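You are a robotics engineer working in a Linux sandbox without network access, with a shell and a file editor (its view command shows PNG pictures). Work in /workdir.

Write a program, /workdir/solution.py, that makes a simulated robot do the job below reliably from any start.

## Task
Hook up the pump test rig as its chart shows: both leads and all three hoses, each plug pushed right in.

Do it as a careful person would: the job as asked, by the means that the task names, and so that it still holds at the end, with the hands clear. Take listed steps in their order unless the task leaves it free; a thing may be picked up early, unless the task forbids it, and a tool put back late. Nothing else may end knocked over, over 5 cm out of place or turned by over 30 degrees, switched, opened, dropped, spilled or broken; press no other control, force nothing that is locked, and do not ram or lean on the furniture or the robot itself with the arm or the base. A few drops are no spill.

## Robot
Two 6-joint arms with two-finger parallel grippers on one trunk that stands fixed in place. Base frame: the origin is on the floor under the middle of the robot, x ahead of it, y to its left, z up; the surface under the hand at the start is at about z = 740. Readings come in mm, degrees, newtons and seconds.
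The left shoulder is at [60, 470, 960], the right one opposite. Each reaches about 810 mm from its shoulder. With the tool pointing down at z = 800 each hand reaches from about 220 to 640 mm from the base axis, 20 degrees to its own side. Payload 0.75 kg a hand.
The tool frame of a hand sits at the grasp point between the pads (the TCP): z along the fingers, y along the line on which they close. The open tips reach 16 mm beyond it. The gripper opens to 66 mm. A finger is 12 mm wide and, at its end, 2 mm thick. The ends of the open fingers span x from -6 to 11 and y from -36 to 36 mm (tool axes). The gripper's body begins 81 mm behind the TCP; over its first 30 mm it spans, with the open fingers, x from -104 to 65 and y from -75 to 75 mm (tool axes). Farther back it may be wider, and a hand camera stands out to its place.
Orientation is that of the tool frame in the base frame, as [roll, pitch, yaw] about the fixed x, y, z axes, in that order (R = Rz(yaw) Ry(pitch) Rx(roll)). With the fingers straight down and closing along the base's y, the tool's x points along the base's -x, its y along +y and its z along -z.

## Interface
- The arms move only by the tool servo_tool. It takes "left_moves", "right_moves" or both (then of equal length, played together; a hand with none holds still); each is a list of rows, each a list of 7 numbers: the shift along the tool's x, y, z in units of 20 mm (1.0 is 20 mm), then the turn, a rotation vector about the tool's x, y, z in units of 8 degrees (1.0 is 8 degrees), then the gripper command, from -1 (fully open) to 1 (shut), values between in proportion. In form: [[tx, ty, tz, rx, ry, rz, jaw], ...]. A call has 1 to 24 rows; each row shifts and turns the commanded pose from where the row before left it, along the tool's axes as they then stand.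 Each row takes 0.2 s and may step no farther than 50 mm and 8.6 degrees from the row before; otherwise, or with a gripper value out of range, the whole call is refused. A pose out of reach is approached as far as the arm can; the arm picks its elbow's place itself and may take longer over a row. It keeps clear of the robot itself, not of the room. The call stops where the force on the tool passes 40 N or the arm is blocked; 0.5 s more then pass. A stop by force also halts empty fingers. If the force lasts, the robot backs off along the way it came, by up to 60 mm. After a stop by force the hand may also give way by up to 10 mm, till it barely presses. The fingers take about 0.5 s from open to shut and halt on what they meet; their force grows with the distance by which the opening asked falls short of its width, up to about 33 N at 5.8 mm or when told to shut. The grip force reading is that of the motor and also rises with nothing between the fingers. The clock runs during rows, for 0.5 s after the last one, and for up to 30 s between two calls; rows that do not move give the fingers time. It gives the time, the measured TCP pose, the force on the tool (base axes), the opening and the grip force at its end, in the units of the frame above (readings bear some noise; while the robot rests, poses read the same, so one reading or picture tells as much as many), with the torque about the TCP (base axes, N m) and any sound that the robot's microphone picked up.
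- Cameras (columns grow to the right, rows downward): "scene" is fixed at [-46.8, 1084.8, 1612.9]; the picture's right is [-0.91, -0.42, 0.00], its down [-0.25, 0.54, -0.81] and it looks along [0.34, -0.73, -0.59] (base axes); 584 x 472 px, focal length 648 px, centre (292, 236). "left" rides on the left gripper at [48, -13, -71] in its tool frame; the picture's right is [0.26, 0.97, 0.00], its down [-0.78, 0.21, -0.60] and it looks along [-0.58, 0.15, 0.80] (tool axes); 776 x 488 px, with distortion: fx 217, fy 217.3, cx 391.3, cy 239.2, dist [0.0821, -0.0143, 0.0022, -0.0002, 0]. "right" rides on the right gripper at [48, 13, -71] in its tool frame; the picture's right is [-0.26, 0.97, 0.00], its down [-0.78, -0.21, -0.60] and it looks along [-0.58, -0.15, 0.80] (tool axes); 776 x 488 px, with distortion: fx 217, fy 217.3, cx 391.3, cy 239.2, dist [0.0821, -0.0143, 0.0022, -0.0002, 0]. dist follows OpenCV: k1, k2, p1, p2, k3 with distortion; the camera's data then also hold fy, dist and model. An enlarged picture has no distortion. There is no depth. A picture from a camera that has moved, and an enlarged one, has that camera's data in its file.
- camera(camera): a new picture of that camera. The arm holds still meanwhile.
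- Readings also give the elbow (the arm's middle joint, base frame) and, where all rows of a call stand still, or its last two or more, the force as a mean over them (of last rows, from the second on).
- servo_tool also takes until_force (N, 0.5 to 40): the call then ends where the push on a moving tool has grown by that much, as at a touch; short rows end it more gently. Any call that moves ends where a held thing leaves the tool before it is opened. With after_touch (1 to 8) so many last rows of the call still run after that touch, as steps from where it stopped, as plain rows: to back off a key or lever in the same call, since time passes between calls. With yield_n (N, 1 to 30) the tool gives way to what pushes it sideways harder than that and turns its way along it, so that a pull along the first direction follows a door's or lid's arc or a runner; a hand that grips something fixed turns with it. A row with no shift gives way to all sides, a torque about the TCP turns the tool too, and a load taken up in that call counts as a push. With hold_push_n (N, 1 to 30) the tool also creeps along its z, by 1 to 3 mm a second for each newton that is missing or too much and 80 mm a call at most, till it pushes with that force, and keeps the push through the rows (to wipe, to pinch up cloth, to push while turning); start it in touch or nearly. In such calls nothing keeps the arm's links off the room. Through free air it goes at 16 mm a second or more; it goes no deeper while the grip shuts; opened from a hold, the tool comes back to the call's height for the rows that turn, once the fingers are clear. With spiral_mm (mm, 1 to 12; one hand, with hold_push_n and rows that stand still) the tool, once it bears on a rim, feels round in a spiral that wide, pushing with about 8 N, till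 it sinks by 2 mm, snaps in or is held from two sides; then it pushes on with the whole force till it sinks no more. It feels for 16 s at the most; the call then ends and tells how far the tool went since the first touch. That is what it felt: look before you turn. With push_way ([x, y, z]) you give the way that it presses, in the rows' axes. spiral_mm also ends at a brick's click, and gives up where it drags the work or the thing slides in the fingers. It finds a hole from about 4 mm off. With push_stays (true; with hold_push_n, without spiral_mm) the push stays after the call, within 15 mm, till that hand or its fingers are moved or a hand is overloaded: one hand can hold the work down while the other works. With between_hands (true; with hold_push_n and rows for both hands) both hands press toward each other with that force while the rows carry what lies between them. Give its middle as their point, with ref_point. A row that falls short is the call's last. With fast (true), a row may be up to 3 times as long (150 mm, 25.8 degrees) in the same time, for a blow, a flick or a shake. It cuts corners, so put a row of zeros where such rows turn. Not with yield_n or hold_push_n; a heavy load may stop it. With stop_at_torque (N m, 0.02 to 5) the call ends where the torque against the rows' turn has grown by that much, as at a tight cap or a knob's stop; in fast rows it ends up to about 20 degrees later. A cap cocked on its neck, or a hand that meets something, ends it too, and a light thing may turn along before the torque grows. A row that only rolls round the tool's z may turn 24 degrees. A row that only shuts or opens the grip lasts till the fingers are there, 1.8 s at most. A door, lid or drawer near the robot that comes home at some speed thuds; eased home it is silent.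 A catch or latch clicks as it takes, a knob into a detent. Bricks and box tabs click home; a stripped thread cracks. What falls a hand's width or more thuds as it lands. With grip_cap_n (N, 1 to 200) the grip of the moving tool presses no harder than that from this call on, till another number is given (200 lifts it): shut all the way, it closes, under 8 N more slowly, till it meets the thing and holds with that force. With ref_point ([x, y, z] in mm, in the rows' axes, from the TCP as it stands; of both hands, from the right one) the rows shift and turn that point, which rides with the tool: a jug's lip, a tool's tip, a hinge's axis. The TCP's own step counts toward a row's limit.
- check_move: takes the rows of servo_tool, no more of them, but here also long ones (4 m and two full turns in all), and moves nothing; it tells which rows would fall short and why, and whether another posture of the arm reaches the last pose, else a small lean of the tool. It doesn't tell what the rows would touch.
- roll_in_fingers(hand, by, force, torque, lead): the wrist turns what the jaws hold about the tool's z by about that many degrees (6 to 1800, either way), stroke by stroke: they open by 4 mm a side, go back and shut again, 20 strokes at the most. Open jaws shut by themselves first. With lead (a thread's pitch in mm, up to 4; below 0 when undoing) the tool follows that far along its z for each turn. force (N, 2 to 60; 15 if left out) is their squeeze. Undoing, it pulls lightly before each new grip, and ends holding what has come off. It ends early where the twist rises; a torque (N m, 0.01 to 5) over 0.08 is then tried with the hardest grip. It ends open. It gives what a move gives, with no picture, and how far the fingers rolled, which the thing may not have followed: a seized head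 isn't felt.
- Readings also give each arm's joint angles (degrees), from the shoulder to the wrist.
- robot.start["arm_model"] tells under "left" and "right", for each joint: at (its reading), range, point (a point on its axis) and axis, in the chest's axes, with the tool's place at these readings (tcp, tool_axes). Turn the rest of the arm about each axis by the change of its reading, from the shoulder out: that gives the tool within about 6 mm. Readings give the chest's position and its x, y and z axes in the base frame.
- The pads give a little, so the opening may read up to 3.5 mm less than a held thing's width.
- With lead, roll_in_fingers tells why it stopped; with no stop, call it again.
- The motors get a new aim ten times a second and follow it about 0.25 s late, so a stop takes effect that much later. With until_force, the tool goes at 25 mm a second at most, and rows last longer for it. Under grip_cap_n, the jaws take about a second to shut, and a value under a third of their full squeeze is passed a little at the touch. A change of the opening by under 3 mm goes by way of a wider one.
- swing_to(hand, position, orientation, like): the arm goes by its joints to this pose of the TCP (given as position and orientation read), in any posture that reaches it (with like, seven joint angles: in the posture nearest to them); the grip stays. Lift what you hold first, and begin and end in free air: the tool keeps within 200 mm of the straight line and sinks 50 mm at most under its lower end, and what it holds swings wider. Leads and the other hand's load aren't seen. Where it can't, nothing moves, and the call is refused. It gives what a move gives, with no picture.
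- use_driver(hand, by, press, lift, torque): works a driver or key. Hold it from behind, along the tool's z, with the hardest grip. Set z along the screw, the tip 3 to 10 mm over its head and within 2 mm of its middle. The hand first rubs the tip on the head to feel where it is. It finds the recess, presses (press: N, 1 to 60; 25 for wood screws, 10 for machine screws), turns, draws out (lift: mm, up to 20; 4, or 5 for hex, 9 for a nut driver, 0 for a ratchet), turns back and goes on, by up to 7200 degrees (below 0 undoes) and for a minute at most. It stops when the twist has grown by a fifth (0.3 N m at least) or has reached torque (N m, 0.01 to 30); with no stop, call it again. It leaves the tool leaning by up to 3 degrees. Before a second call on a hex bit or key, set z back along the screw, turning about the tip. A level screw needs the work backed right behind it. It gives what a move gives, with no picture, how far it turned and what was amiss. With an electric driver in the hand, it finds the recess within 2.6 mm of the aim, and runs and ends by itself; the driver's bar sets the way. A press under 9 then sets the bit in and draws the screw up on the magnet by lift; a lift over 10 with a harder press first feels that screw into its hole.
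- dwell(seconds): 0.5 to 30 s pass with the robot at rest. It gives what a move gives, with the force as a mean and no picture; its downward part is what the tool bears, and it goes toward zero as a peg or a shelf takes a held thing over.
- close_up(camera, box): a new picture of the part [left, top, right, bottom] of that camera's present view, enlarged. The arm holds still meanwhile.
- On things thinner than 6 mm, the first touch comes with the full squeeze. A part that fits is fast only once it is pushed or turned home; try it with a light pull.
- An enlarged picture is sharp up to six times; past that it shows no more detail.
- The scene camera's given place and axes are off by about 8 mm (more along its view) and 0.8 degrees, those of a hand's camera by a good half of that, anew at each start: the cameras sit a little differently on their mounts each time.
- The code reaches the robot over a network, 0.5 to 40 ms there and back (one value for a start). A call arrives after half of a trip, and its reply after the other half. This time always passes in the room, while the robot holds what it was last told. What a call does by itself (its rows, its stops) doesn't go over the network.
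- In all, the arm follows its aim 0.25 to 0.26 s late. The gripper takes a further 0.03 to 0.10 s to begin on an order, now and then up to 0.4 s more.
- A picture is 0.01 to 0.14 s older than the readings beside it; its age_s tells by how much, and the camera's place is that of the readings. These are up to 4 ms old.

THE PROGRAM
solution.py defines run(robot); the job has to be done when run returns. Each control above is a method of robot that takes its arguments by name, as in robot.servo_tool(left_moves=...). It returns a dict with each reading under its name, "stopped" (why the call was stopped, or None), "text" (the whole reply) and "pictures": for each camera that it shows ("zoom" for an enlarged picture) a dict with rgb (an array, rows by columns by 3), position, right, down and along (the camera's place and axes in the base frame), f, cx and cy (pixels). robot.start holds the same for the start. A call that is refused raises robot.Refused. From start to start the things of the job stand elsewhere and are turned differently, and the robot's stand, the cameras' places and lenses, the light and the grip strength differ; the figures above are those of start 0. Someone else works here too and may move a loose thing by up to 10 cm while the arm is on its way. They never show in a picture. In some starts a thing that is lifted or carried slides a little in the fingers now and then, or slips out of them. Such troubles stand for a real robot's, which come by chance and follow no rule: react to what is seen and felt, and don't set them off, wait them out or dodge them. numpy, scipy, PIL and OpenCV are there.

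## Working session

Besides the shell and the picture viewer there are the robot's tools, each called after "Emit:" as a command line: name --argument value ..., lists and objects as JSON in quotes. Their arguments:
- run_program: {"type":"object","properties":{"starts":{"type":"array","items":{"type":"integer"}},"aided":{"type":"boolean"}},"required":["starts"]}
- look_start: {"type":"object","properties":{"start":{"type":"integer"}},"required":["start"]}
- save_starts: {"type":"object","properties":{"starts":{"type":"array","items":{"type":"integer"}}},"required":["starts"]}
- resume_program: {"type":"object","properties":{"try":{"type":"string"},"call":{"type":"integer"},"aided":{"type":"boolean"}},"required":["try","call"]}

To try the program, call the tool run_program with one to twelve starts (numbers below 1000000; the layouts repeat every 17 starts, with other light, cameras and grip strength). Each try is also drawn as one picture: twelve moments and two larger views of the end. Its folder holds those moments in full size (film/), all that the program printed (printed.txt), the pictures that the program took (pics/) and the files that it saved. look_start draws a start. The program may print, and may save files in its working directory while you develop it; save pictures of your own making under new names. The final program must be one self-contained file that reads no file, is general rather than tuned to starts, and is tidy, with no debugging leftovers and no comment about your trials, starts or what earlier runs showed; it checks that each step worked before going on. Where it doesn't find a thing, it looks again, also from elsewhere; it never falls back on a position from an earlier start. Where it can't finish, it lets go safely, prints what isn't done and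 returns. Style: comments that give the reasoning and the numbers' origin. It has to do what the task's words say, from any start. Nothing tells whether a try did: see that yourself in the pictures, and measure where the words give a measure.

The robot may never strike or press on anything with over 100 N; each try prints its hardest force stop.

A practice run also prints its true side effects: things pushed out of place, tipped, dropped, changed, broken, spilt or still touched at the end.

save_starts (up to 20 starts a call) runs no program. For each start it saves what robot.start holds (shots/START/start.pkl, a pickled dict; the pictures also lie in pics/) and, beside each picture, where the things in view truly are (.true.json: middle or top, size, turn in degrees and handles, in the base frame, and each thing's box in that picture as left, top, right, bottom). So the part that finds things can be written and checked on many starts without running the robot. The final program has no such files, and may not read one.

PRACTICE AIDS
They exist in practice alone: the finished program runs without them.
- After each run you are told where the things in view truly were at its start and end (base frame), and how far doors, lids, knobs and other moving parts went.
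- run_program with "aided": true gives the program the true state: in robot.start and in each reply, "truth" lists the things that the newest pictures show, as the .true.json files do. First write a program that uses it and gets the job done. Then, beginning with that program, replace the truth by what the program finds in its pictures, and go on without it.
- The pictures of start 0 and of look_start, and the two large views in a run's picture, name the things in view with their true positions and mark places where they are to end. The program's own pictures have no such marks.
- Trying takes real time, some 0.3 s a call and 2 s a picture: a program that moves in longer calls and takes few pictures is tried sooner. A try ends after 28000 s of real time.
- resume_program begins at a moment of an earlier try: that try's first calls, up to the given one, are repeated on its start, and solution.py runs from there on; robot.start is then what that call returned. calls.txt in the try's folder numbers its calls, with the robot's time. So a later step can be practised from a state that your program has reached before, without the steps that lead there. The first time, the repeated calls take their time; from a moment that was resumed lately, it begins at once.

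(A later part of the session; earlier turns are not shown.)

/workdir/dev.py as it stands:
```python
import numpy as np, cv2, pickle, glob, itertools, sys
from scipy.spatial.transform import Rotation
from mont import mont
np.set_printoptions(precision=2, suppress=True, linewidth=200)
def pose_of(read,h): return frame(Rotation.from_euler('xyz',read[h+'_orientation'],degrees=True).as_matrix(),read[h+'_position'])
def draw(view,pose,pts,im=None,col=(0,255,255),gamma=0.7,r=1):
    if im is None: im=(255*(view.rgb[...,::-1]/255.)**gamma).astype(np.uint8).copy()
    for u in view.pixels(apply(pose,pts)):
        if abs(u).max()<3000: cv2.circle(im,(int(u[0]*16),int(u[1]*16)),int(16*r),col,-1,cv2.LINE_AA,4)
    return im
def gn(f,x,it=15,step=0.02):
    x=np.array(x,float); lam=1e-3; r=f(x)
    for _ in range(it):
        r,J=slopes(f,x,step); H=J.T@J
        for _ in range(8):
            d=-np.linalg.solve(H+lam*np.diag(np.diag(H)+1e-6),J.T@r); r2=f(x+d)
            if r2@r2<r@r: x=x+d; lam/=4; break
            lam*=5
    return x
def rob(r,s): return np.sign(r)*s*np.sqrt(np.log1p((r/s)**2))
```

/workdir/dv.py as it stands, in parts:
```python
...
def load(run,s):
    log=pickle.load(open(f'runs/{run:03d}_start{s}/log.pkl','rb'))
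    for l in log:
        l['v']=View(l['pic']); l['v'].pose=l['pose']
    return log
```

```bash
cd /workdir && cat src/b_things.py
```

```text
# -------------------------------------------------------------------------------- fingers

def finger(side, opening):
    """The last 26 mm of a finger as a wedge in the tool frame, measured from its silhouette."""
    corners = np.array([[7.6, 0, 16], [-2.6, 0, 16], [7.4, 1.9, 16], [-2.4, 1.9, 16],
                        [15.2, 2.5, -10], [-11.65, 2.5, -10], [12.65, 13.1, -10],
                        [-11.65, 13.1, -10]])
    return (corners + [0, opening / 2, 0]) * [1, side, 1]


def clear_of_fingers(view, points):
    """Whether the lines of sight to points (base frame) pass both fingers by."""
    eye, ends = apply(inv(view.tool), view.pose[:3, 3]), apply(inv(view.tool), points)
    x, y, z = np.moveaxis(eye + np.linspace(0.1, 1, 60)[:, None] * (ends - eye)[..., None, :],
                          -1, 0)
    back, out = 16 - z, np.abs(y) - view.opening / 2
    thickness = 3 + 0.5 * back + np.maximum(back - 35, 0) * 3  # the carriers bulge behind
    return ~((back > -1) & (np.abs(x - 2.5) < 6 + 0.35 * back)
             & (out > -0.5) & (out < thickness)).any(-1)


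def fit_fingers(view, given, opening):
    """The tool's pose in the camera's axes, from the dark fingertips before a lighter ground."""
    def marks(pose):
        both = [outline(view, pose, finger(side, opening), 120) for side in (1, -1)]
        points, normals = (np.vstack(part) for part in zip(*both))
        return points[points[:, 2] > -9], normals[points[:, 2] > -9]

    image = -view.grey
    start, = best_matches(view, image, [shift(z=d) @ given for d in range(-12, 13, 3)], marks, 80)
    return fit_pose(view, image, given, [6, 6, 6, 0.5, 0.5, 0.5], marks, [20, 12, 8, 5, 3], start)


# ------------------------------------------------------------------------------------ rig

# The rig's frame has its origin in the mouth of PUMP POWER, x into the rig and z up. All
# sockets lie on its y axis, so one row of holes with these gaps tells where the rig stands.
SOCKETS = {"TIMER IN": 239.3, "TIMER OUT": 179.2, "SUPPLY OUT": 89.0, "PUMP POWER": 0.0,
           "PUMP IN": -56.1, "PUMP OUT": -112.1, "TANK FEED": -191.3, "TANK RETURN": -261.4,
           "GAUGE IN": -349.8, "GAUGE OUT": -413.9}
ROW = np.array([[0, y, 0] for y in SOCKETS.values()])
TABLE = 740.0
SOCKET_HEIGHT = 51.3  # above the table
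RING_RADIUS = 11.0    # the light disc round each hole


def circle(count):
    angles = np.linspace(0, 2 * np.pi, count, endpoint=False)
    return np.stack([np.cos(angles), np.sin(angles)], 1)


def find_holes(view):
    """Pixels of the dark ellipses that have an even, lighter ring round them."""
    found = []
    for level in (25, 35, 50, 70, 95, 125, 160, 200):
        count, labels, stats, middles = cv2.connectedComponentsWithStats(
            (view.grey < level).astype(np.uint8), connectivity=4)
        for label in range(1, count):
            left, top, width, height, area = stats[label]
            if not 4 <= area <= 3000 or area < 0.45 * width * height:
                continue
            rows, columns = np.nonzero(labels[top:top + height, left:left + width] == label)
            variances, axes = np.linalg.eigh(np.cov(columns, rows, bias=True) + np.eye(2) / 12)
            radii = 2 * np.sqrt(variances)
            if radii[1] > 3 * radii[0] or abs(area / (np.pi * radii.prod()) - 1) > 0.15:
                continue
            rim = circle(24) @ (axes * radii).T
            ring = sample(view.grey, middles[label] + np.stack([1.8 * rim, 2.2 * rim]))
            depth = np.percentile(ring, 5) - view.grey[top + rows, left + columns].min()
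            if depth > 30 and ring.std() < 0.2 * depth:
                found.append((depth, middles[label]))
    holes = []
    for _, middle in sorted(found, key=lambda item: -item[0]):
        if all(np.linalg.norm(middle - other) > 3 for other in holes):
            holes.append(middle)
    return np.reshape(holes, (-1, 2))


def pair_up(view, places, holes, tolerance):
    """Indices of the places (base frame) that have a hole near their pixel, and of the holes."""
    gaps = np.linalg.norm(view.see(places)[:, None] - holes, axis=2)
    paired = np.flatnonzero(gaps.min(1) < tolerance)
    return paired, gaps.argmin(1)[paired]


def match_row(view, holes):
    """The rig's pose that explains most of the holes, or None if it explains under five.

    Three holes in line, taken for three of the sockets, fix the row in space whatever the
    error of the hand's reading; the other holes then confirm or refute the guess.
    """
    eye, rays = view.pose[:3, 3], view.rays(holes) @ view.pose[:3, :3].T
    ahead = np.flatnonzero((rays[:, 0] > 0.15) & (rays[:, 2] < -0.05))
    ahead = ahead[np.argsort(-rays[ahead, 1] / rays[ahead, 0])]
    first, middle, last = np.array(list(itertools.combinations(ROW[:, 1], 3))).T
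    share = (middle - first) / (last - first)
    best, most = None, 4
    for i, j, k in itertools.combinations(ahead, 3):
        if abs(unit(np.cross(rays[i], rays[k])) @ rays[j]) > 0.008:
            continue
        a, b = np.linalg.lstsq(rays[[i, k]].T, rays[j], rcond=None)[0]
        left, right = np.outer(a / (1 - share), rays[i]), np.outer(b / share, rays[k])
        scale = (first - last) / np.linalg.norm(left - right, axis=1)
        along = unit(left - right)
        origins = eye + left * scale[:, None] - along * first[:, None]
        # The row runs across the robot, about level and at about the sockets' height.
        likely = ((along[:, 1] > np.cos(np.radians(25)))
                  & (np.abs(origins[:, 2] - TABLE - SOCKET_HEIGHT) < 60))
        for origin, way in zip(origins[likely], along[likely]):
            paired, _ = pair_up(view, origin + ROW[:, 1:2] * way, holes, 2.5)
            if len(paired) > most:
                square = unit(np.cross(way, [0, 0, 1]))
                best = frame(np.stack([square, way, np.cross(square, way)], 1), origin)
                most = len(paired)
    return best


def fit_socket(view, socket, hole_radius):
    """A socket's pose from the edges of its hole and ring, and the share of them that is seen."""
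    def marks(pose):
        round_ = np.c_[np.zeros(48), circle(48)]
        points = np.vstack([RING_RADIUS * round_, hole_radius * round_])
        tangents = np.cross([1, 0, 0], points)
        normals = unit(view.pixels(apply(pose, points + 0.01 * tangents))
                       - view.pixels(apply(pose, points)))[:, ::-1] * [1, -1]
        normals *= np.sign(normals[0] @ (view.pixels(apply(pose, points[0]))
                                         - view.pixels(pose[:3, 3])))
        normals[48:] *= -1  # the light ring falls off to dark both outward and inward
        return points, normals

    expected = inv(view.pose) @ socket
    per_mm = view.focal[0] / np.linalg.norm(expected[:3, 3])
    start, = best_matches(view, view.grey, [expected], marks, int(12 * per_mm), blur=0.35 * per_mm)
    pose, support = fit_pose(view, view.grey, expected, [1.5, 3, 3, 0.01, 0.5, 0.5], marks,
                             per_mm * np.array([1.2, 0.8, 0.6]), start)
    return frame(socket[:3, :3], (view.pose @ pose)[:3, 3]), support


# ---------------------------------------------------------------------------------- plugs

class Shape:
    """A plug in its own frame: x along the pin, the origin in the middle of the body's front."""

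    def __init__(self, width, corner, length, chamfer, pin, hole_radius):
        self.width, self.length, self.pin, self.hole_radius = width, length, pin, hole_radius
        quarter = circle(24)[:7]
        section = np.vstack([(width / 2 - corner + corner * quarter) * signs
                             for signs in itertools.product((1, -1), repeat=2)])
        # Cross sections from the chamfered front to the rear edge, which is rounded by 2 mm.
        insets = [(0, chamfer), (-1.3, 0)] + [(2 - length - 2 * s, 2 - 2 * c)
                                              for c, s in circle(12)[:4]]
        self.body = np.vstack([np.c_[np.full(28, x), section * (1 - 2 * inset / width)]
                               for x, inset in insets])
        self.boot = np.vstack([np.c_[np.full(12, x), 5.5 * circle(12)] for x in (-30, -45)])
        self.middle = np.array([-length / 2, 0, 0])

    def marks(self, view, pose):
        """The body's outline, without the stretch that the cable's boot hides or crosses."""
        points, normals = outline(view, pose, self.body, 80)
        free = outside_by(view.pixels(apply(pose, self.boot)), view.pixels(apply(pose, points))) > 0
        return points[free], normals[free]


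# Sizes in mm, from silhouettes of the plugs seen from several sides.
LEAD = Shape(width=15.8, corner=5.2, length=30.3, chamfer=1.4, pin=9.5, hole_radius=3.2)
HOSE = Shape(width=16.9, corner=5.8, length=30.9, chamfer=2.2, pin=14.7, hole_radius=4.0)


TINTS = ("red", "green", "blue", "yellow")


def tint(view, colour):
    """An image that is high where the picture has a cable's colour."""
    red, green, blue = np.moveaxis(view.rgb, 2, 0)
    if colour == "black":  # by ratio, so that a black plug stands out even from its own shadow
        return -60 * np.log(view.rgb.max(2) + 3)
    return {"red": red - np.maximum(green, blue), "green": green - np.maximum(red, blue),
            "blue": blue - np.maximum(red, green), "yellow": np.minimum(red, green) - blue}[colour]


def disc(diameter):
    return cv2.getStructuringElement(cv2.MORPH_ELLIPSE, (diameter, diameter))


def cable_behind(view, image, plug):
    """How clearly a thin stripe of the plug's colour leads away behind its boot."""
    back, across = np.meshgrid(np.arange(-60, -44, 2.0), np.arange(-15, 15.1), indexing="ij")
    points = apply(plug, np.stack([back, across, np.full_like(back, -2)], -1))
    values = sample(image, view.see(points))
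    ridge = values[:, 6:-6] - np.maximum(values[:, :-12], values[:, 12:])
    return np.median((ridge * view.shows(view.see(points))[:, 6:-6]).max(1))


def find_plugs(view, colour, shape, rig):
    """The poses of the plugs of one colour that lie on the table, with their fits' support."""
    image = tint(view, colour)
    # In a plan of the table, 2 mm to the pixel, a plug's body is a patch too thick for a cable
    # (10 mm) and too thin for anything else of its colour (45 mm).
    x, y = np.meshgrid(np.arange(-400, -12, 2.0), np.arange(-600, 340, 2.0), indexing="ij")
    plan = apply(rig, np.stack([x, y, np.full_like(x, shape.width / 2 - SOCKET_HEIGHT)], -1))
    pixels = view.see(plan)
    thick = cv2.erode(sample(image, pixels), disc(5))
    patches = cv2.GaussianBlur(cv2.morphologyEx(thick, cv2.MORPH_TOPHAT, disc(21)), (0, 0), 2)
    slant = np.linalg.norm(plan - view.pose[:3, 3], axis=2) / (view.pose[2, 3] - TABLE)
    patches *= view.shows(pixels, 8) & (slant < 1.9)
    peaks = np.argwhere((patches > 6) & (patches == cv2.dilate(patches, disc(9))))
    peaks = peaks[clear_of_fingers(view, plan[tuple(peaks.T)])]

    def marks(pose):
        return shape.marks(view, pose)

    found = []
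    for peak in sorted(map(tuple, peaks), key=lambda at: -patches[at])[:6]:
        guesses = [inv(view.pose) @ frame(rz(yaw), plan[peak]) @ shift(*-shape.middle)
                   for yaw in range(-90, 90, 12)]
        per_mm = view.focal[0] / np.linalg.norm(guesses[0][:3, 3])
        pose, = best_matches(view, image, guesses, marks, int(9 * per_mm) + 1)
        pose, support = fit_pose(view, image, pose, [5, 5, 2, 2, 2, 10], marks, [4, 3, 2, 2])
        plug = view.pose @ pose
        turned = plug @ frame(rz(180), 2 * shape.middle)
        if cable_behind(view, image, turned) > cable_behind(view, image, plug) + patches[peak] / 3:
            plug = turned
        if support > 0.5 and is_coloured(view, colour, shape, plug):
            found.append((support, plug))
    plugs = []
    for support, plug in sorted(found, key=lambda item: -item[0]):
        if all(np.linalg.norm(apply(plug, shape.middle) - apply(other, shape.middle)) > 13
               for _, other in plugs):
            plugs.append((support, plug))
    return plugs


def is_coloured(view, colour, shape, plug):
    """Whether the middle of a supposed plug has the right colour."""
    core = shape.middle + np.array(list(itertools.product((-9, -3, 3, 9), (-4, 0, 4), (0, 3))))
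    pixels = view.see(apply(plug, core))[None]
    rgb = np.median(sample(view.rgb, pixels)[0], 0)
    if colour == "black":
        around = view.see(apply(plug, shape.middle + np.c_[28 * circle(24), np.zeros(24)]))
        ground = np.percentile(sample(view.rgb, around[None])[0].max(1), 70)
        return rgb.max() < 0.8 * ground and np.ptp(rgb) < 0.25 * rgb.max() + 3
    others = [np.median(sample(tint(view, other), pixels)) for other in TINTS if other != colour]
    return np.median(sample(tint(view, colour), pixels)) > max(0.18 * rgb.max(), *others)


def refit_plug(view, colour, shape, plug):
    """A lying plug's pose from a close picture, given to about 10 mm, and the fit's support."""
    def marks(pose):
        return shape.marks(view, pose)

    image, expected = tint(view, colour), inv(view.pose) @ plug
    per_mm = view.focal[0] / np.linalg.norm(expected[:3, 3])
    guesses = [expected @ shift(*shape.middle) @ frame(rz(yaw), (0, 0, up)) @ shift(*-shape.middle)
               for yaw in (-10, -5, 0, 5, 10) for up in (-4, 0, 4)]
    fits = [fit_pose(view, image, expected, [8, 8, 3, 4, 3, 8], marks,
                     per_mm * np.array([1.5, 1.0, 0.7, 0.5]), start)
            for start in best_matches(view, image, guesses, marks, int(12 * per_mm), keep=3,
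                                      blur=0.3 * per_mm)]
    pose, support = max(fits, key=lambda fit: fit[1])
    plug = view.pose @ pose
    return plug, support * is_coloured(view, colour, shape, plug)


def fit_held(view, colour, shape, held):
    """A gripped plug's pose in the tool frame, given roughly, and the fit's support.

    The pads keep it in their middle plane, so it can only slide and pivot in that plane.
    """
    tool = inv(view.pose) @ view.tool

    def marks(pose):
        points, normals = shape.marks(view, pose)
        if colour != "black":
            return points, normals
        # Black on the black fingers shows no edge: keep the points with open view beyond them.
        beyond = view.rays(view.pixels(apply(pose, points)) + 0.7 * per_mm * normals) * 130
        free = clear_of_fingers(view, apply(view.pose, beyond))
        return points[free], normals[free]

    image, expected = tint(view, colour), tool @ held
    per_mm = view.focal[0] / np.linalg.norm(expected[:3, 3])
    guesses = [expected @ shift(*shape.middle) @ frame(ry(pitch), (along, 0, 0))
               @ shift(*-shape.middle) for pitch in (-12, -6, 0, 6, 12) for along in (-4, 0, 4)]
    fits = [fit_pose(view, image, expected, [4, 0.5, 4, 2, 6, 1], marks,
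                     per_mm * np.array([1.2, 0.8, 0.5, 0.4]), start)
            for start in best_matches(view, image, guesses, marks, int(3 * per_mm), keep=3,
                                      blur=0.25 * per_mm)]
    pose, support = max(fits, key=lambda fit: fit[1])
    return inv(tool) @ pose, support
```

```bash
cd /workdir && cat src/c_arm.py src/d_plan.py
```

```text
# ------------------------------------------------------------------------------------ arm

# Half the dead band that friction leaves between a joint's command and its angle (degrees;
# waist, shoulder, elbow, forearm roll, wrist pitch, hand roll), a little under its usual size.
DEAD_BAND = np.array([0.27, 0.55, 0.33, 0.15, 0.12, 0.15])
# How far each joint's reading is likely to be off; the 2 to 6 degrees lie mostly in the wrist.
JOINT_ERROR = np.array([0.7, 1.0, 1.0, 2.5, 2.0, 4.0])
OPEN = 66.0


def hand_pose(position, pitch, yaw=0.0):
    """The tool pointing down, leaning its fingers forward by pitch, and turned by yaw."""
    return frame(rz(yaw) @ ry(180 - pitch), position)


class Arm:
    """One arm with its camera. Poses are true ones, as far as the arm has been calibrated."""

    def __init__(self, robot, name):
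        self.robot, self.name = robot, name
        self.side = 1 if name == "left" else -1
        model = robot.start["arm_model"][name]
        shoulder, elbow, wrist = np.array(model["point"])[[1, 3, 5]]
        self.shoulder = shoulder + robot.start["chest position"]
        self.links = np.linalg.norm([elbow - shoulder, wrist - elbow, model["tcp"] - wrist], axis=1)
        self.take(robot.start)
        self.aim = self.read.copy()  # the command that the robot holds
        self.slack = np.zeros(6)     # where each joint's command stands in its dead band
        self.offsets = np.zeros(6)   # true joint angles less their readings
        self.opening = OPEN
        # The camera in the tool frame: as the robot gives it, and as the fingertips show it.
        self.given_mount = inv(self.read) @ View(robot.start["pictures"][name]).given
        self.mount = self.given_mount
        self.rig = None              # the rig's pose as this arm's camera finds it
        self.sightings = []          # joint readings, with the sockets seen and their rays

    def take(self, reply):
        angles = reply[self.name + "_orientation"]
        self.read = frame(Rotation.from_euler("xyz", angles, degrees=True).as_matrix(),
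                          reply[self.name + "_position"])
        self.force = np.array(reply[self.name + "_contact_force"])
        self.width = reply[self.name + "_grip_width"]
        self.reply = reply

    @property
    def pose(self):
        return self.pose_at(self.joints(self.read) + self.offsets)

    def joints(self, pose):
        """Waist, upper arm from the vertical, elbow, and the wrist's three angles."""
        upper, fore, hand = self.links
        wrist = pose[:3, 3] - hand * pose[:3, 2] - self.shoulder
        span = np.linalg.norm(wrist)
        line = np.arctan2(np.hypot(wrist[0], wrist[1]), wrist[2])
        above = np.arccos(np.clip((upper**2 + span**2 - fore**2) / (2 * upper * span), -1, 1))
        below = np.arccos(np.clip((fore**2 + span**2 - upper**2) / (2 * fore * span), -1, 1))
        big = np.degrees([np.arctan2(wrist[1], wrist[0]), line - above, above + below])
        rest = (rz(big[0]) @ ry(big[1] + big[2])).T @ pose[:3, :3]
        return np.r_[big, np.degrees([np.arctan2(rest[1, 2], rest[0, 2]),
                                      np.arccos(np.clip(rest[2, 2], -1, 1)),
                                      np.arctan2(rest[2, 1], -rest[2, 0])])]

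    def pose_at(self, q):
        upper = rz(q[0]) @ ry(q[1])
        fore = upper @ ry(q[2])
        hand = fore @ rz(q[3]) @ ry(q[4]) @ rz(q[5])
        return frame(hand, self.shoulder + self.links @ [upper[:, 2], fore[:, 2], hand[:, 2]])

    def margin(self, pose):
        """Degrees to spare before a joint's limit, a straight elbow or a straight wrist."""
        q = self.joints(pose)
        return min(80 - q[1], q[2] - 22, 150 - q[2], q[4] - 12, 115 - q[4],
                   (150 - abs(q[3])) / 3, (168 - abs(q[5])) / 2)

    def path(self, start, goal, step):
        """Poses up to the goal, about step mm and a fifth as many degrees apart.

        The TCP goes straight. The hand turns as it would if the joints ran evenly, which keeps
        the wrist from flipping on the way.
        """
        first, last = self.joints(start), self.joints(goal)
        way = goal[:3, 3] - start[:3, 3]
        turn = np.linalg.norm(rotvec(start[:3, :3].T @ goal[:3, :3]))
        count = int(max(np.linalg.norm(way), 5 * turn, 3 * np.abs(last - first).max()) / step) + 1
        return [frame(self.pose_at(first + (last - first) * k / count)[:3, :3],
                      start[:3, 3] + way * k / count) for k in range(1, count + 1)]

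    def send(self, aims, **options):
        """Plays a list of commanded poses; returns why it was stopped, or None."""
        jaw = float(np.clip(1 - 2 * self.opening / OPEN, -1, 1))
        for first in range(0, len(aims), 24):
            rows = []
            for aim in aims[first:first + 24]:
                row = six_of(inv(self.aim) @ aim) / [20, 20, 20, 8, 8, 8]
                rows.append([float(value) for value in row] + [jaw])
                self.aim = aim
            self.take(self.robot.servo_tool(**{self.name + "_moves": rows}, **options))
            if self.reply["stopped"] or "hold_push_n" in options:
                # The robot has put its command back at the hand.
                self.aim, self.slack = self.read.copy(), np.zeros(6)
                return self.reply["stopped"]
        return None

    def travel(self, *waypoints, step=25.0, **options):
        """Goes through the waypoints, with every joint led across its dead band."""
        before = self.joints(self.read)
        sag = inv(self.pose_at(before + self.slack)) @ self.aim
        aims, start, slack, moved = [], self.pose, self.slack, np.zeros(6)
        for goal in waypoints:
            moved = self.joints(goal) - self.offsets - before
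            for pose in self.path(start, goal, step):
                q = self.joints(pose) - self.offsets
                slack = np.clip(slack + 10 * (q - before), -DEAD_BAND, DEAD_BAND)
                aims.append(self.pose_at(q + slack) @ sag)
                before = q
            start = goal
        stopped = self.send(aims, **options)
        if not stopped:
            # A joint that hardly had to move may have stuck; then its slack took up the step.
            stuck = np.where(np.abs(moved) < 0.6, before - self.joints(self.read), 0)
            self.slack = np.clip(slack + stuck, -DEAD_BAND, DEAD_BAND)
        return stopped

    def grip(self, opening):
        self.opening = opening
        self.send([self.aim] * 3)

    def look(self, about=None, half=None):
        """A picture; enlarged if given points (base frame) and the half width (px) to show."""
        wide = View(self.robot.start["pictures"][self.name])
        wide.pose = self.pose @ self.mount
        if about is None:
            view = View(self.robot.camera(camera=self.name)["pictures"][self.name])
        else:
            half = np.array([half, half * wide.size[1] / wide.size[0]])
            middle = np.clip(wide.see(about).reshape(-1, 2).mean(0), half, wide.size - half)
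            box = [int(edge) for edge in np.r_[middle - half, middle + half]]
            view = View(self.robot.close_up(camera=self.name, box=box)["pictures"]["zoom"])
        # An enlarged picture has axes of its own, turned toward its part of the view.
        view.pose = wide.pose @ frame((inv(self.read @ self.given_mount) @ view.given)[:3, :3])
        view.tool, view.opening = self.pose, self.width
        return view

    def find_mount(self):
        """Places the camera on the hand by where it sees the open fingertips."""
        view = self.look(apply(self.pose, [0, 0, 5]), 160)
        tool, support = fit_fingers(view, inv(view.pose) @ self.pose, OPEN)
        if support > 0.6:
            self.mount = inv(tool) @ inv(view.pose) @ self.pose @ self.mount
        return support > 0.6

    def sight_rig(self):
        """Looks for the sockets and, with all sightings so far, refits the rig and the joints."""
        view = self.look()
        holes = find_holes(view)
        rig = match_row(view, holes) if len(holes) >= 5 else None
        if rig is not None:
            sockets, paired = pair_up(view, apply(rig, ROW), holes, 2.5)
        elif self.rig is not None and len(holes):
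            rig = self.rig
            sockets, paired = pair_up(view, apply(rig, ROW), holes, 10)
        else:
            return 0
        self.sightings.append((self.joints(self.read), sockets, view.rays(holes[paired])))

        def rig_at(x):
            return frame(rz(x[9]), x[6:9])

        def misses(x):
            found = []
            for q, seen, rays in self.sightings:
                places = apply(inv(self.pose_at(q + x[:6]) @ self.mount) @ rig_at(x), ROW[seen])
                found.append(places - rays * np.linalg.norm(places, axis=1, keepdims=True))
            return np.concatenate(found).ravel()

        likely = np.r_[np.zeros(6), rig[:2, 3], TABLE + SOCKET_HEIGHT, 0]
        stiffness = np.diag(1 / np.r_[JOINT_ERROR, 50, 50, 1.5, 5] ** 2)
        x = likely
        for scale in (30, 15, 8, 4, 2, 1.5, 1.5):
            miss, jacobian = slopes(misses, x)
            weighted = jacobian.T / (1 + (miss / scale) ** 2) / 0.7 ** 2
            x = x - np.linalg.solve(weighted @ jacobian + stiffness,
                                    weighted @ miss + stiffness @ (x - likely))
        self.offsets, self.rig = x[:6], rig_at(x)
        self.residual = misses(x)
        return len(sockets)

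# ------------------------------------------------------------------------------- planning

# The rig's solid parts in its own frame, as (low corner, high corner): base plate, timer,
# supply, pump, its motor, tank, its cap, gauge, its dial, and the chart behind them all.
RIG_BOXES = np.array([
    [[-6, -453, -52], [110, 280, -45]], [[0, 149, -52], [110, 274, 69]],
    [[0, 40, -52], [110, 140, 79]], [[0, -140, -52], [110, 32, 54]],
    [[20, -125, 0], [110, 20, 92]], [[0, -300, -52], [110, -151, 88]],
    [[20, -255, 0], [110, -200, 104]], [[0, -447, -52], [110, -314, 54]],
    [[20, -420, 0], [110, -345, 130]], [[95, -320, 0], [200, 200, 500]]], float)


def box_points(low, high):
    spans = [np.linspace(a, b, int((b - a) / 18) + 2) for a, b in zip(low, high)]
    return np.array(list(itertools.product(*spans)))


# The hand behind the fingertips, in the tool frame: finger carriers, body, the bracket that
# stands out ahead of it, and the camera.
HAND_POINTS = np.vstack([box_points(*box) for box in (
    [(-12, -27, -30), (16, 27, -10)], [(-22, -58, -81), (26, 58, -38)],
    [(-35, -75, -135), (35, 75, -81)], [(-104, -28, -135), (-35, 28, -81)],
    [(35, -35, -111), (65, 35, -68)])])

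# The plug's axis crosses the pads' middle 5 mm above their tips, which then stay 1 to 2 mm off
# the table, and 17 mm behind the body's front, which leaves that end free for the socket.
PAD_POINT = np.array([2.5, 0, 11])
GRIP_BACK = 17.0
LOOK_HEIGHT = 45.0   # above its grasp the hand sees a plug whole, clear of the fingertips
STAND_OFF = 36.0     # of the body's front from the rig while it is carried and looked at
CARRY_HEIGHT = 45.0  # over the sockets, to pass the plugs that are already in


def clearance(rig, pose):
    """The least distance from the hand, fingertips aside, to the rig or the table."""
    points = apply(inv(rig) @ pose, HAND_POINTS)
    gaps = np.maximum(RIG_BOXES[:, 0] - points[:, None], points[:, None] - RIG_BOXES[:, 1])
    to_rig = np.linalg.norm(np.maximum(gaps, 0), axis=2) + np.minimum(gaps.max(2), 0)
    return min(to_rig.min(), points[:, 2].min() + SOCKET_HEIGHT)


def held_at(pitch):
    """The plug's pose in the tool frame when it is gripped with the fingers at this lean."""
    return frame(ry(pitch - 180), PAD_POINT) @ shift(GRIP_BACK)


def levelled(plug):
    """The plug's pose without its roll, which doesn't matter to a round pin."""
    side = unit(np.cross([0, 0, 1], plug[:3, 0]))
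    return frame(np.stack([plug[:3, 0], side, np.cross(plug[:3, 0], side)], 1), plug[:3, 3])


def socket_pose(rig, name, roll=0.0):
    return rig @ frame(rx(roll), (0, SOCKETS[name], 0))


def ease(arm, poses):
    """How comfortably the arm takes these poses; below 0 it can't, or comes too near the rig."""
    worst = min(arm.margin(pose) for pose in poses)
    if worst < 0:
        return worst
    return min(worst, 12, min(clearance(arm.rig, pose) - 4 for pose in poses))


def plan(arm, plug, socket):
    """The best (score, pitch, roll) for one arm to take a plug (rig frame) to a socket, or None.

    A lean of 30 degrees suits both the view and the push. More lean, and a roll about the
    pin toward the shoulder, reach farther; less keeps the wrist bent straight ahead of it.
    """
    options = []
    for pitch in range(5, 50, 5):
        tool = inv(held_at(pitch))
        grasp = levelled(arm.rig @ plug) @ tool
        at_plug = ease(arm, [grasp, shift(z=LOOK_HEIGHT) @ grasp])
        for roll in (0, -10, 10, -20, 20, -30, 30) if at_plug >= 0 else ():
            mouth = socket_pose(arm.rig, socket, roll)
            poses = [mouth @ shift(*way) @ tool for way in (
                (0, 0, 0), (-STAND_OFF, 0, -10), (-STAND_OFF, 0, CARRY_HEIGHT))]
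            worst = min(at_plug, ease(arm, poses), arm.margin(mouth @ shift(10) @ tool))
            if worst >= 0:
                options.append((worst - 0.15 * abs(pitch - 30) - 0.15 * abs(roll), pitch, roll))
    return max(options, default=None)
```

```bash
cd /workdir && cat x_dev.py x_ins.py x_fr.py dv.py
```

```text
import sys,pickle,os
DEV=dict(n=0,log=[],calls=0)
def dev_setup(robot):
    np.set_printoptions(precision=1, suppress=True, linewidth=200)
    g=globals()
    def wrap(name):
        f=g[name]
        def w(view,*a,**k):
            r=f(view,*a,**k); DEV['n']+=1
            DEV['log'].append(dict(fn=name,n=DEV['n'],jpg=cv2.imencode('.png',view.rgb.astype(np.uint8))[1],view={k:v for k,v in view.__dict__.items() if k not in('rgb','grey')},args=[('HOSE' if x is HOSE else 'LEAD' if x is LEAD else x) for x in a],res=r))
            return r
        g[name]=w
    for n in ('find_plugs','refit_plug','fit_held','fit_socket','fit_seated'):
        if n in g: wrap(n)
def dev_end():
    pickle.dump(DEV['log'],open('log.pkl','wb'))
CABLES=[('red',LEAD,'TIMER IN','SUPPLY OUT'),('black',LEAD,'TIMER OUT','PUMP POWER'),('blue',HOSE,'PUMP IN','TANK FEED'),('yellow',HOSE,'PUMP OUT','GAUGE IN'),('green',HOSE,'TANK RETURN','GAUGE OUT')]
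def run(robot):
    dev_setup(robot); out=sys.stdout; sys.stdout=open('log.txt','w')
    try: job(robot)
    finally: dev_end(); sys.stdout=out
def job(robot):
    L=Arm(robot,'left');R=Arm(robot,'right')
    def go(a,*T,**k):
        s=a.travel(*T,**k)
        if s: print('STOP',s)
    def settle(a,T,tol=1.0,n=4):
        for k in range(n):
            go(a,T,step=10); e=np.linalg.norm(a.pose[:3,3]-T[:3,3])
            if e<tol: break
        return k+1,round(e,1)
    def park(a): go(a,shift(z=max(0,930-a.pose[2,3]))@a.pose,hand_pose([330,480*a.side,1000],0))
    for a in (R,L): go(a,hand_pose([330,480*a.side,1000],0))
    for a in (R,L):
        s=a.side
        go(a,hand_pose([420,s*150,1050],50)); a.find_mount()
        for T in (hand_pose([400,s*40,950],45),hand_pose([410,s*260,950],35,-s*20)): go(a,T); a.sight_rig()
        x,y=a.rig[:2,3]
        for T in (hand_pose([x-90,y+(200 if s>0 else -380),860],15 if s>0 else 30),hand_pose([x-90,s*30,850],45)): go(a,T); a.sight_rig()
        park(a)
    act=None
    for ci,(colour,shape,*socks) in enumerate(CABLES):
      for k,sock in enumerate(socks):
        ym=np.mean([SOCKETS[s] for s in socks]); a=L if apply(L.rig,[0,ym,0])[1]>0 else R
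        if act and act is not a: park(act)
        act=a; p=apply(a.rig,[-170,ym,0]); go(a,shift(z=max(0,900-a.pose[2,3]))@a.pose,hand_pose([p[0],p[1],950],10))
        found=[inv(a.rig)@P for sup,P in find_plugs(a.look(),colour,shape,a.rig) if sup>.6][:2-k]
        print('==',colour,sock,[(P[:3,3],round(heading(P))) for P in found])
        if not found: continue
        plug=max(found,key=lambda P:P[1,3])
        opts=[(plan(b,plug,sock),b) for b in (L,R)]; print([o[0] for o in opts])
        (sc,pitch,roll),a=max([o for o in opts if o[0]],key=lambda o:o[0][0])
        if act is not a: park(act)
        act=a; held=held_at(pitch); P=levelled(a.rig@plug); G=P@inv(held)
        go(a,shift(z=120)@G,shift(z=LOOK_HEIGHT)@G)
        P2,sup=refit_plug(a.look(apply(P,shape.middle),85),colour,shape,P); print('refit',round(sup,2),six_of(inv(P)@P2),P2[2,3])
        G=levelled(P2)@inv(held); a.grip(29)
        print(settle(a,shift(z=22)@G,1.5),settle(a,G,1.5,2),a.force)
        held=inv(a.pose)@levelled(P2); a.grip(0); print('grip',a.width,six_of(inv(held_at(pitch))@held))
        held=held_at(pitch)@shift(*(six_of(inv(held_at(pitch))@held)[:3]*[1,0,1]))
        S=socket_pose(a.rig,sock,roll)
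        go(a,shift(z=30)@a.pose,shift(z=TABLE+SOCKET_HEIGHT+CARRY_HEIGHT-P2[2,3])@a.pose,S@shift(-STAND_OFF,0,CARRY_HEIGHT)@inv(held))
        eye=apply(inv(held),a.mount[:3,3]); drop=max(0,19.5-STAND_OFF*(eye[2]-8.5)/-eye[0])
        go(a,S@shift(-STAND_OFF,0.4*eye[1],-drop)@inv(held)); print('width',a.width,'drop',round(drop,1))
        h2,sup=fit_held(a.look(apply(a.pose@held,[-20,0,0]),90),colour,shape,held); print('held',round(sup,2),six_of(inv(held)@h2))
        S2,sup=fit_socket(a.look(S[:3,3],65),S,shape.hole_radius); print('socket',round(sup,2),six_of(inv(S)@S2)[:3])
        rel=lambda: six_of(inv(S2)@a.pose@h2)
        print(settle(a,S2@shift(-shape.pin-9)@inv(h2),1.0),settle(a,S2@shift(-shape.pin-4)@inv(h2),0.7),rel())
        a.look(apply(a.pose@h2,[-5,0,0]),80)
        def show(tag): print('  ',tag,rel(),a.force,a.width,a.reply['stopped'] or '',{k:v for k,v in a.reply.items() if 'sound' in k or 'hear' in k} or '')
        if (ci+k)%2==0:
            for x in np.arange(-shape.pin,19,3):
                go(a,S2@shift(a.x if 0 else 0)@shift(x)@inv(h2)) if x<=-shape.pin else a.send([a.aim@frame(origin=3*h2[:3,0])])
                show(round(x,1))
                if a.reply['stopped'] or -a.force[0]>25: break
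        else:
            way=(inv(a.aim)@a.read@inv(a.pose)@S2)[:3,0]
            a.send([a.aim]*4,hold_push_n=18,spiral_mm=4,push_way=[float(w) for w in h2[:3,0]]); show('spiral'); print(a.reply['text'])
        go(a,a.pose@frame(origin=-1*h2[:3,0])); show('relax')
        a.look(apply(a.pose@h2,[-5,0,0]),80)
        a.grip(30); show('open'); go(a,a.pose@shift(z=-35)); a.look(S2[:3,3],80); a.grip(OPEN)
    park(act)
def run(robot):
    L=Arm(robot,'left');R=Arm(robot,'right'); log=[]; rng=np.random.default_rng(1)
    for a in (R,L): a.travel(hand_pose([330,480*a.side,1000],0))
    for a,P,pitch in ((R,[540,-90,960],35),(R,[450,-330,960],30),(L,[500,450,960],15),(L,[500,120,960],30)):
      for trial in range(4):
        G=hand_pose(P+rng.normal(0,8,3),pitch)
        for mode in 'BCD':
            a.travel(shift(-30,0,40)@G,shift(-24,4*a.side,-7)@G); tr=[]
            def rec(): tr.append((a.pose[:3,3]-G[:3,3],a.joints(a.read),a.reply[a.name+'_joint angles'],a.joints(a.aim)))
            a.travel(shift(-13,0,0)@G,step=5); rec()
            nom=a.joints(shift(-13,0,0)@G)
            for x in (-11,-9,-7,-5,-3,-1,1.5):
                T=shift(x,0,0)@G; e=T[:3,3]-a.pose[:3,3]; q=a.joints(a.aim); new=a.joints(T); ff=new-nom; nom=new
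                J=slopes(lambda y:a.pose_at(y)[:3,3],new)[1]
                if mode=='B':
                    d=np.r_[np.linalg.solve(J[:,:3],np.array([2,0.7*e[1],0.7*e[2]])-J[:,3:]@ff[3:]),ff[3:]]
                    a.send([a.pose_at(q+d/2),a.pose_at(q+d)])
                else:
                    g=0.8 if mode=='C' else 1.0
                    d=np.r_[np.linalg.solve(J[:,:3],np.array([0.5*(2+e[0]),g*e[1],g*e[2]])-J[:,3:]@ff[3:]),ff[3:]]
                    s=np.clip(a.slack+(3 if mode=='C' else 1.5)*d,-DEAD_BAND,DEAD_BAND); d=d+s-a.slack; a.slack=s
                    a.send([a.pose_at(q+d/2),a.pose_at(q+d)])
                rec()
            log.append((a.name,P,mode,tr))
      a.travel(hand_pose([330,480*a.side,1000],0))
    pickle.dump(log,open('log.pkl','wb'))
exec(open('dev.py').read())
import glob
for f in sorted(glob.glob('src/[a-z]_*.py')): exec(compile(open(f).read(),f,'exec'))
def load(run,s):
    log=pickle.load(open(f'runs/{run:03d}_start{s}/log.pkl','rb'))
    for l in log:
        l['v']=View(l['pic']); l['v'].pose=l['pose']
    return log
```

View /workdir/start0/pics/000_scene.png

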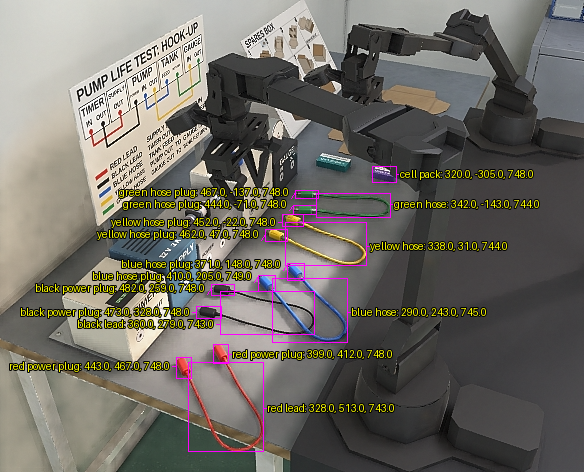

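```bash
cd /workdir && cat dev.py mont.py t2.py; ls runs; ls runs/008_start1 | head -30; ls shots/0 shots/0/pics; python3 -c "
import json;d=json.load(open('shots/0/pics/000_scene.true.json'));print(json.dumps(d)[:3000])"
```

```text
import numpy as np, cv2, pickle, glob, itertools, sys
from scipy.spatial.transform import Rotation
from mont import mont
np.set_printoptions(precision=2, suppress=True, linewidth=200)
def pose_of(read,h): return frame(Rotation.from_euler('xyz',read[h+'_orientation'],degrees=True).as_matrix(),read[h+'_position'])
def draw(view,pose,pts,im=None,col=(0,255,255),gamma=0.7,r=1):
    if im is None: im=(255*(view.rgb[...,::-1]/255.)**gamma).astype(np.uint8).copy()
    for u in view.pixels(apply(pose,pts)):
        if abs(u).max()<3000: cv2.circle(im,(int(u[0]*16),int(u[1]*16)),int(16*r),col,-1,cv2.LINE_AA,4)
    return im
def gn(f,x,it=15,step=0.02):
    x=np.array(x,float); lam=1e-3; r=f(x)
    for _ in range(it):
        r,J=slopes(f,x,step); H=J.T@J
        for _ in range(8):
            d=-np.linalg.solve(H+lam*np.diag(np.diag(H)+1e-6),J.T@r); r2=f(x+d)
            if r2@r2<r@r: x=x+d; lam/=4; break
            lam*=5
    return x
def rob(r,s): return np.sign(r)*s*np.sqrt(np.log1p((r/s)**2))
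import cv2,numpy as np,sys
def mont(ims,cols,out,scale=1.0,flip=False,labels=None):
    ims=[cv2.imread(i) if isinstance(i,str) else i for i in ims]
    h=max(i.shape[0] for i in ims);w=max(i.shape[1] for i in ims)
    o=[]
    for k,i in enumerate(ims):
        if flip: i=i[::-1,::-1]
        c=np.zeros((h,w,3),np.uint8);c[:i.shape[0],:i.shape[1]]=i
        c=cv2.resize(c,None,fx=scale,fy=scale,interpolation=cv2.INTER_AREA)
        if labels: cv2.putText(c,str(labels[k]),(4,16),0,0.5,(0,0,0),3);cv2.putText(c,str(labels[k]),(4,16),0,0.5,(0,255,255),1)
        o.append(c)
    while len(o)%cols: o.append(np.zeros_like(o[0]))
    cv2.imwrite(out,np.vstack([np.hstack(o[k:k+cols]) for k in range(0,len(o),cols)]))
if __name__=='__main__':
    mont(sys.argv[3:],int(sys.argv[1]),'tmp/m.png',float(sys.argv[2]),labels=[s.split('/')[-1][:-4] for s in sys.argv[3:]])
exec(open('dv.py').read())
import time
SH=dict(red=LEAD,black=LEAD,blue=HOSE,yellow=HOSE,green=HOSE)
ims=[]
for s in range(4):
    log=load(7,s); TR=shift([525,575,525,475][s],[229,179,229,79][s],791.3)
    for i in (4,5,6,11,12,13):
        l=log[i]; v=l['v']; rig=l['rig']; v.tool=l['tool']; v.opening=66; im=None; out=[]; t0=time.time()
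        tr=[p for p in l['truth'] if 'plug' in p['name']]
        for c in SH:
            for sup,P in find_plugs(v,c,SH[c],rig):
                Q=TR@inv(rig)@P; m=apply(Q,[-13.7 if SH[c] is HOSE else -15.4,0,0]); cand=[p for p in tr if p['name'].startswith(c)]
                p=min(cand,key=lambda p:np.linalg.norm(m-p['centre'])) if cand else None
                e=np.linalg.norm(m-p['centre']) if p else 999
                out.append(f"{c[:3]} {sup:.2f} "+(f"{e:.0f}mm {(heading(Q)-p['yaw']-90+180)%360-180:.0f}d" if e<20 else f'FALSE {m.round()}'))
                im=draw(v,inv(v.pose)@P,SH[c].marks(v,inv(v.pose)@P)[0][::3],im)
        print(s,i,f'{time.time()-t0:.1f}s',' | '.join(out))
        if im is not None and i in (5,11,12): ims.append(im[:260])
mont(ims,3,'tmp/m.png',.8,flip=True)
002_start0
003_start0
003_start1
003_start10
003_start3
004_start0
005_start0
006_start1
006_start3
006_start8
007_start0
007_start1
007_start2
007_start3
008_start1
009_start1
010_start1
011_start1
011_start4
calls.txt
film
film.png
log.pkl
log.txt
pics
printed.txt
solution.py
shots/0:
pics
start.pkl

shots/0/pics:
000_left.json
000_left.png
000_left.true.json
000_right.json
000_right.png
000_right.true.json
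000_scene.json
000_scene.png
000_scene.true.json
{"time_s": 0.0, "things": [{"name": "red lead", "centre": [328.0, 513.0, 743.0], "corners": [[258.0, 536.0, 742.0], [381.0, 427.0, 748.0], [424.0, 481.0, 748.0], [290.0, 576.0, 740.0]], "top_z": 748.0, "box": [188, 362, 263, 451]}, {"name": "red power plug", "centre": [443.0, 467.0, 748.0], "size": [16.0, 16.0, 50.0], "yaw": -128.0, "tilt": 90, "foot_top_z": [740.0, 756.0], "box": [176, 357, 191, 378]}, {"name": "red power plug", "centre": [399.0, 412.0, 748.0], "size": [16.0, 16.0, 50.0], "yaw": -128.0, "tilt": 90, "foot_top_z": [740.0, 756.0], "box": [213, 344, 228, 363]}, {"name": "black lead", "centre": [360.0, 279.0, 743.0], "corners": [[288.0, 297.0, 742.0], [294.0, 246.0, 742.0], [458.0, 256.0, 748.0], [450.0, 325.0, 748.0]], "top_z": 748.0, "box": [220, 291, 314, 334]}, {"name": "black power plug", "centre": [473.0, 328.0, 748.0], "size": [16.0, 16.0, 50.0], "yaw": -83.0, "tilt": 90, "foot_top_z": [740.0, 756.0], "box": [196, 306, 221, 318]}, {"name": "black power plug", "centre": [482.0, 259.0, 748.0], "size": [16.0, 16.0, 50.0], "yaw": -83.0, "tilt": 90, "foot_top_z": [740.0, 756.0], "box": [211, 284, 234, 295]}, {"name": "blue hose", "centre": [290.0, 243.0, 745.0], "corners": [[218.0, 260.0, 743.0], [349.0, 162.0, 748.0], [388.0, 219.0, 749.0], [247.0, 303.0, 745.0]], "top_z": 749.0, "box": [272, 278, 347, 342]}, {"name": "blue hose plug", "centre": [410.0, 205.0, 749.0], "size": [17.0, 17.0, 54.0], "yaw": -123.0, "tilt": 89, "foot_top_z": [740.0, 758.0], "box": [258, 275, 275, 291]}, {"name": "blue hose plug", "centre": [371.0, 148.0, 748.0], "size": [17.0, 17.0, 54.0], "yaw": -124.0, "tilt": 90, "foot_top_z": [740.0, 757.0], "box": [287, 263, 304, 280]}, {"name": "yellow hose", "centre": [338.0, 31.0, 744.0],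 "corners": [[266.0, 16.0, 743.0], [426.0, -18.0, 748.0], [437.0, 51.0, 748.0], [273.0, 68.0, 743.0]], "top_z": 748.0, "box": [285, 222, 366, 265]}, {"name": "yellow hose plug", "centre": [462.0, 47.0, 748.0], "size": [17.0, 17.0, 54.0], "yaw": -99.0, "tilt": 90, "foot_top_z": [740.0, 757.0], "box": [265, 229, 287, 241]}, {"name": "yellow hose plug", "centre": [452.0, -22.0, 748.0], "size": [17.0, 17.0, 54.0], "yaw": -99.0, "tilt": 90, "foot_top_z": [740.0, 757.0], "box": [282, 214, 303, 226]}, {"name": "green hose", "centre": [342.0, -143.0, 744.0], "corners": [[268.0, -142.0, 743.0], [285.0, -191.0, 743.0], [442.0, -145.0, 748.0], [419.0, -79.0, 748.0]], "top_z": 748.0, "box": [316, 193, 390, 217]}, {"name": "green hose plug", "centre": [444.0, -71.0, 748.0], "size": [17.0, 17.0, 54.0], "yaw": -71.0, "tilt": 90, "foot_top_z": [740.0, 757.0], "box": [293, 205, 316, 214]}, {"name": "green hose plug", "centre": [467.0, -137.0, 748.0], "size": [17.0, 17.0, 54.0], "yaw": -71.0, "tilt": 90, "foot_top_z": [740.0, 757.0], "box": [295, 190, 318, 198]}, {"name": "cell pack", "centre": [320.0, -305.0, 748.0], "size": [58.0, 34.0, 17.0], "yaw": 0.0, "tilt": 0, "foot_top_z": [740.0, 757.0], "box": [372, 166, 396, 182]}]}
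```

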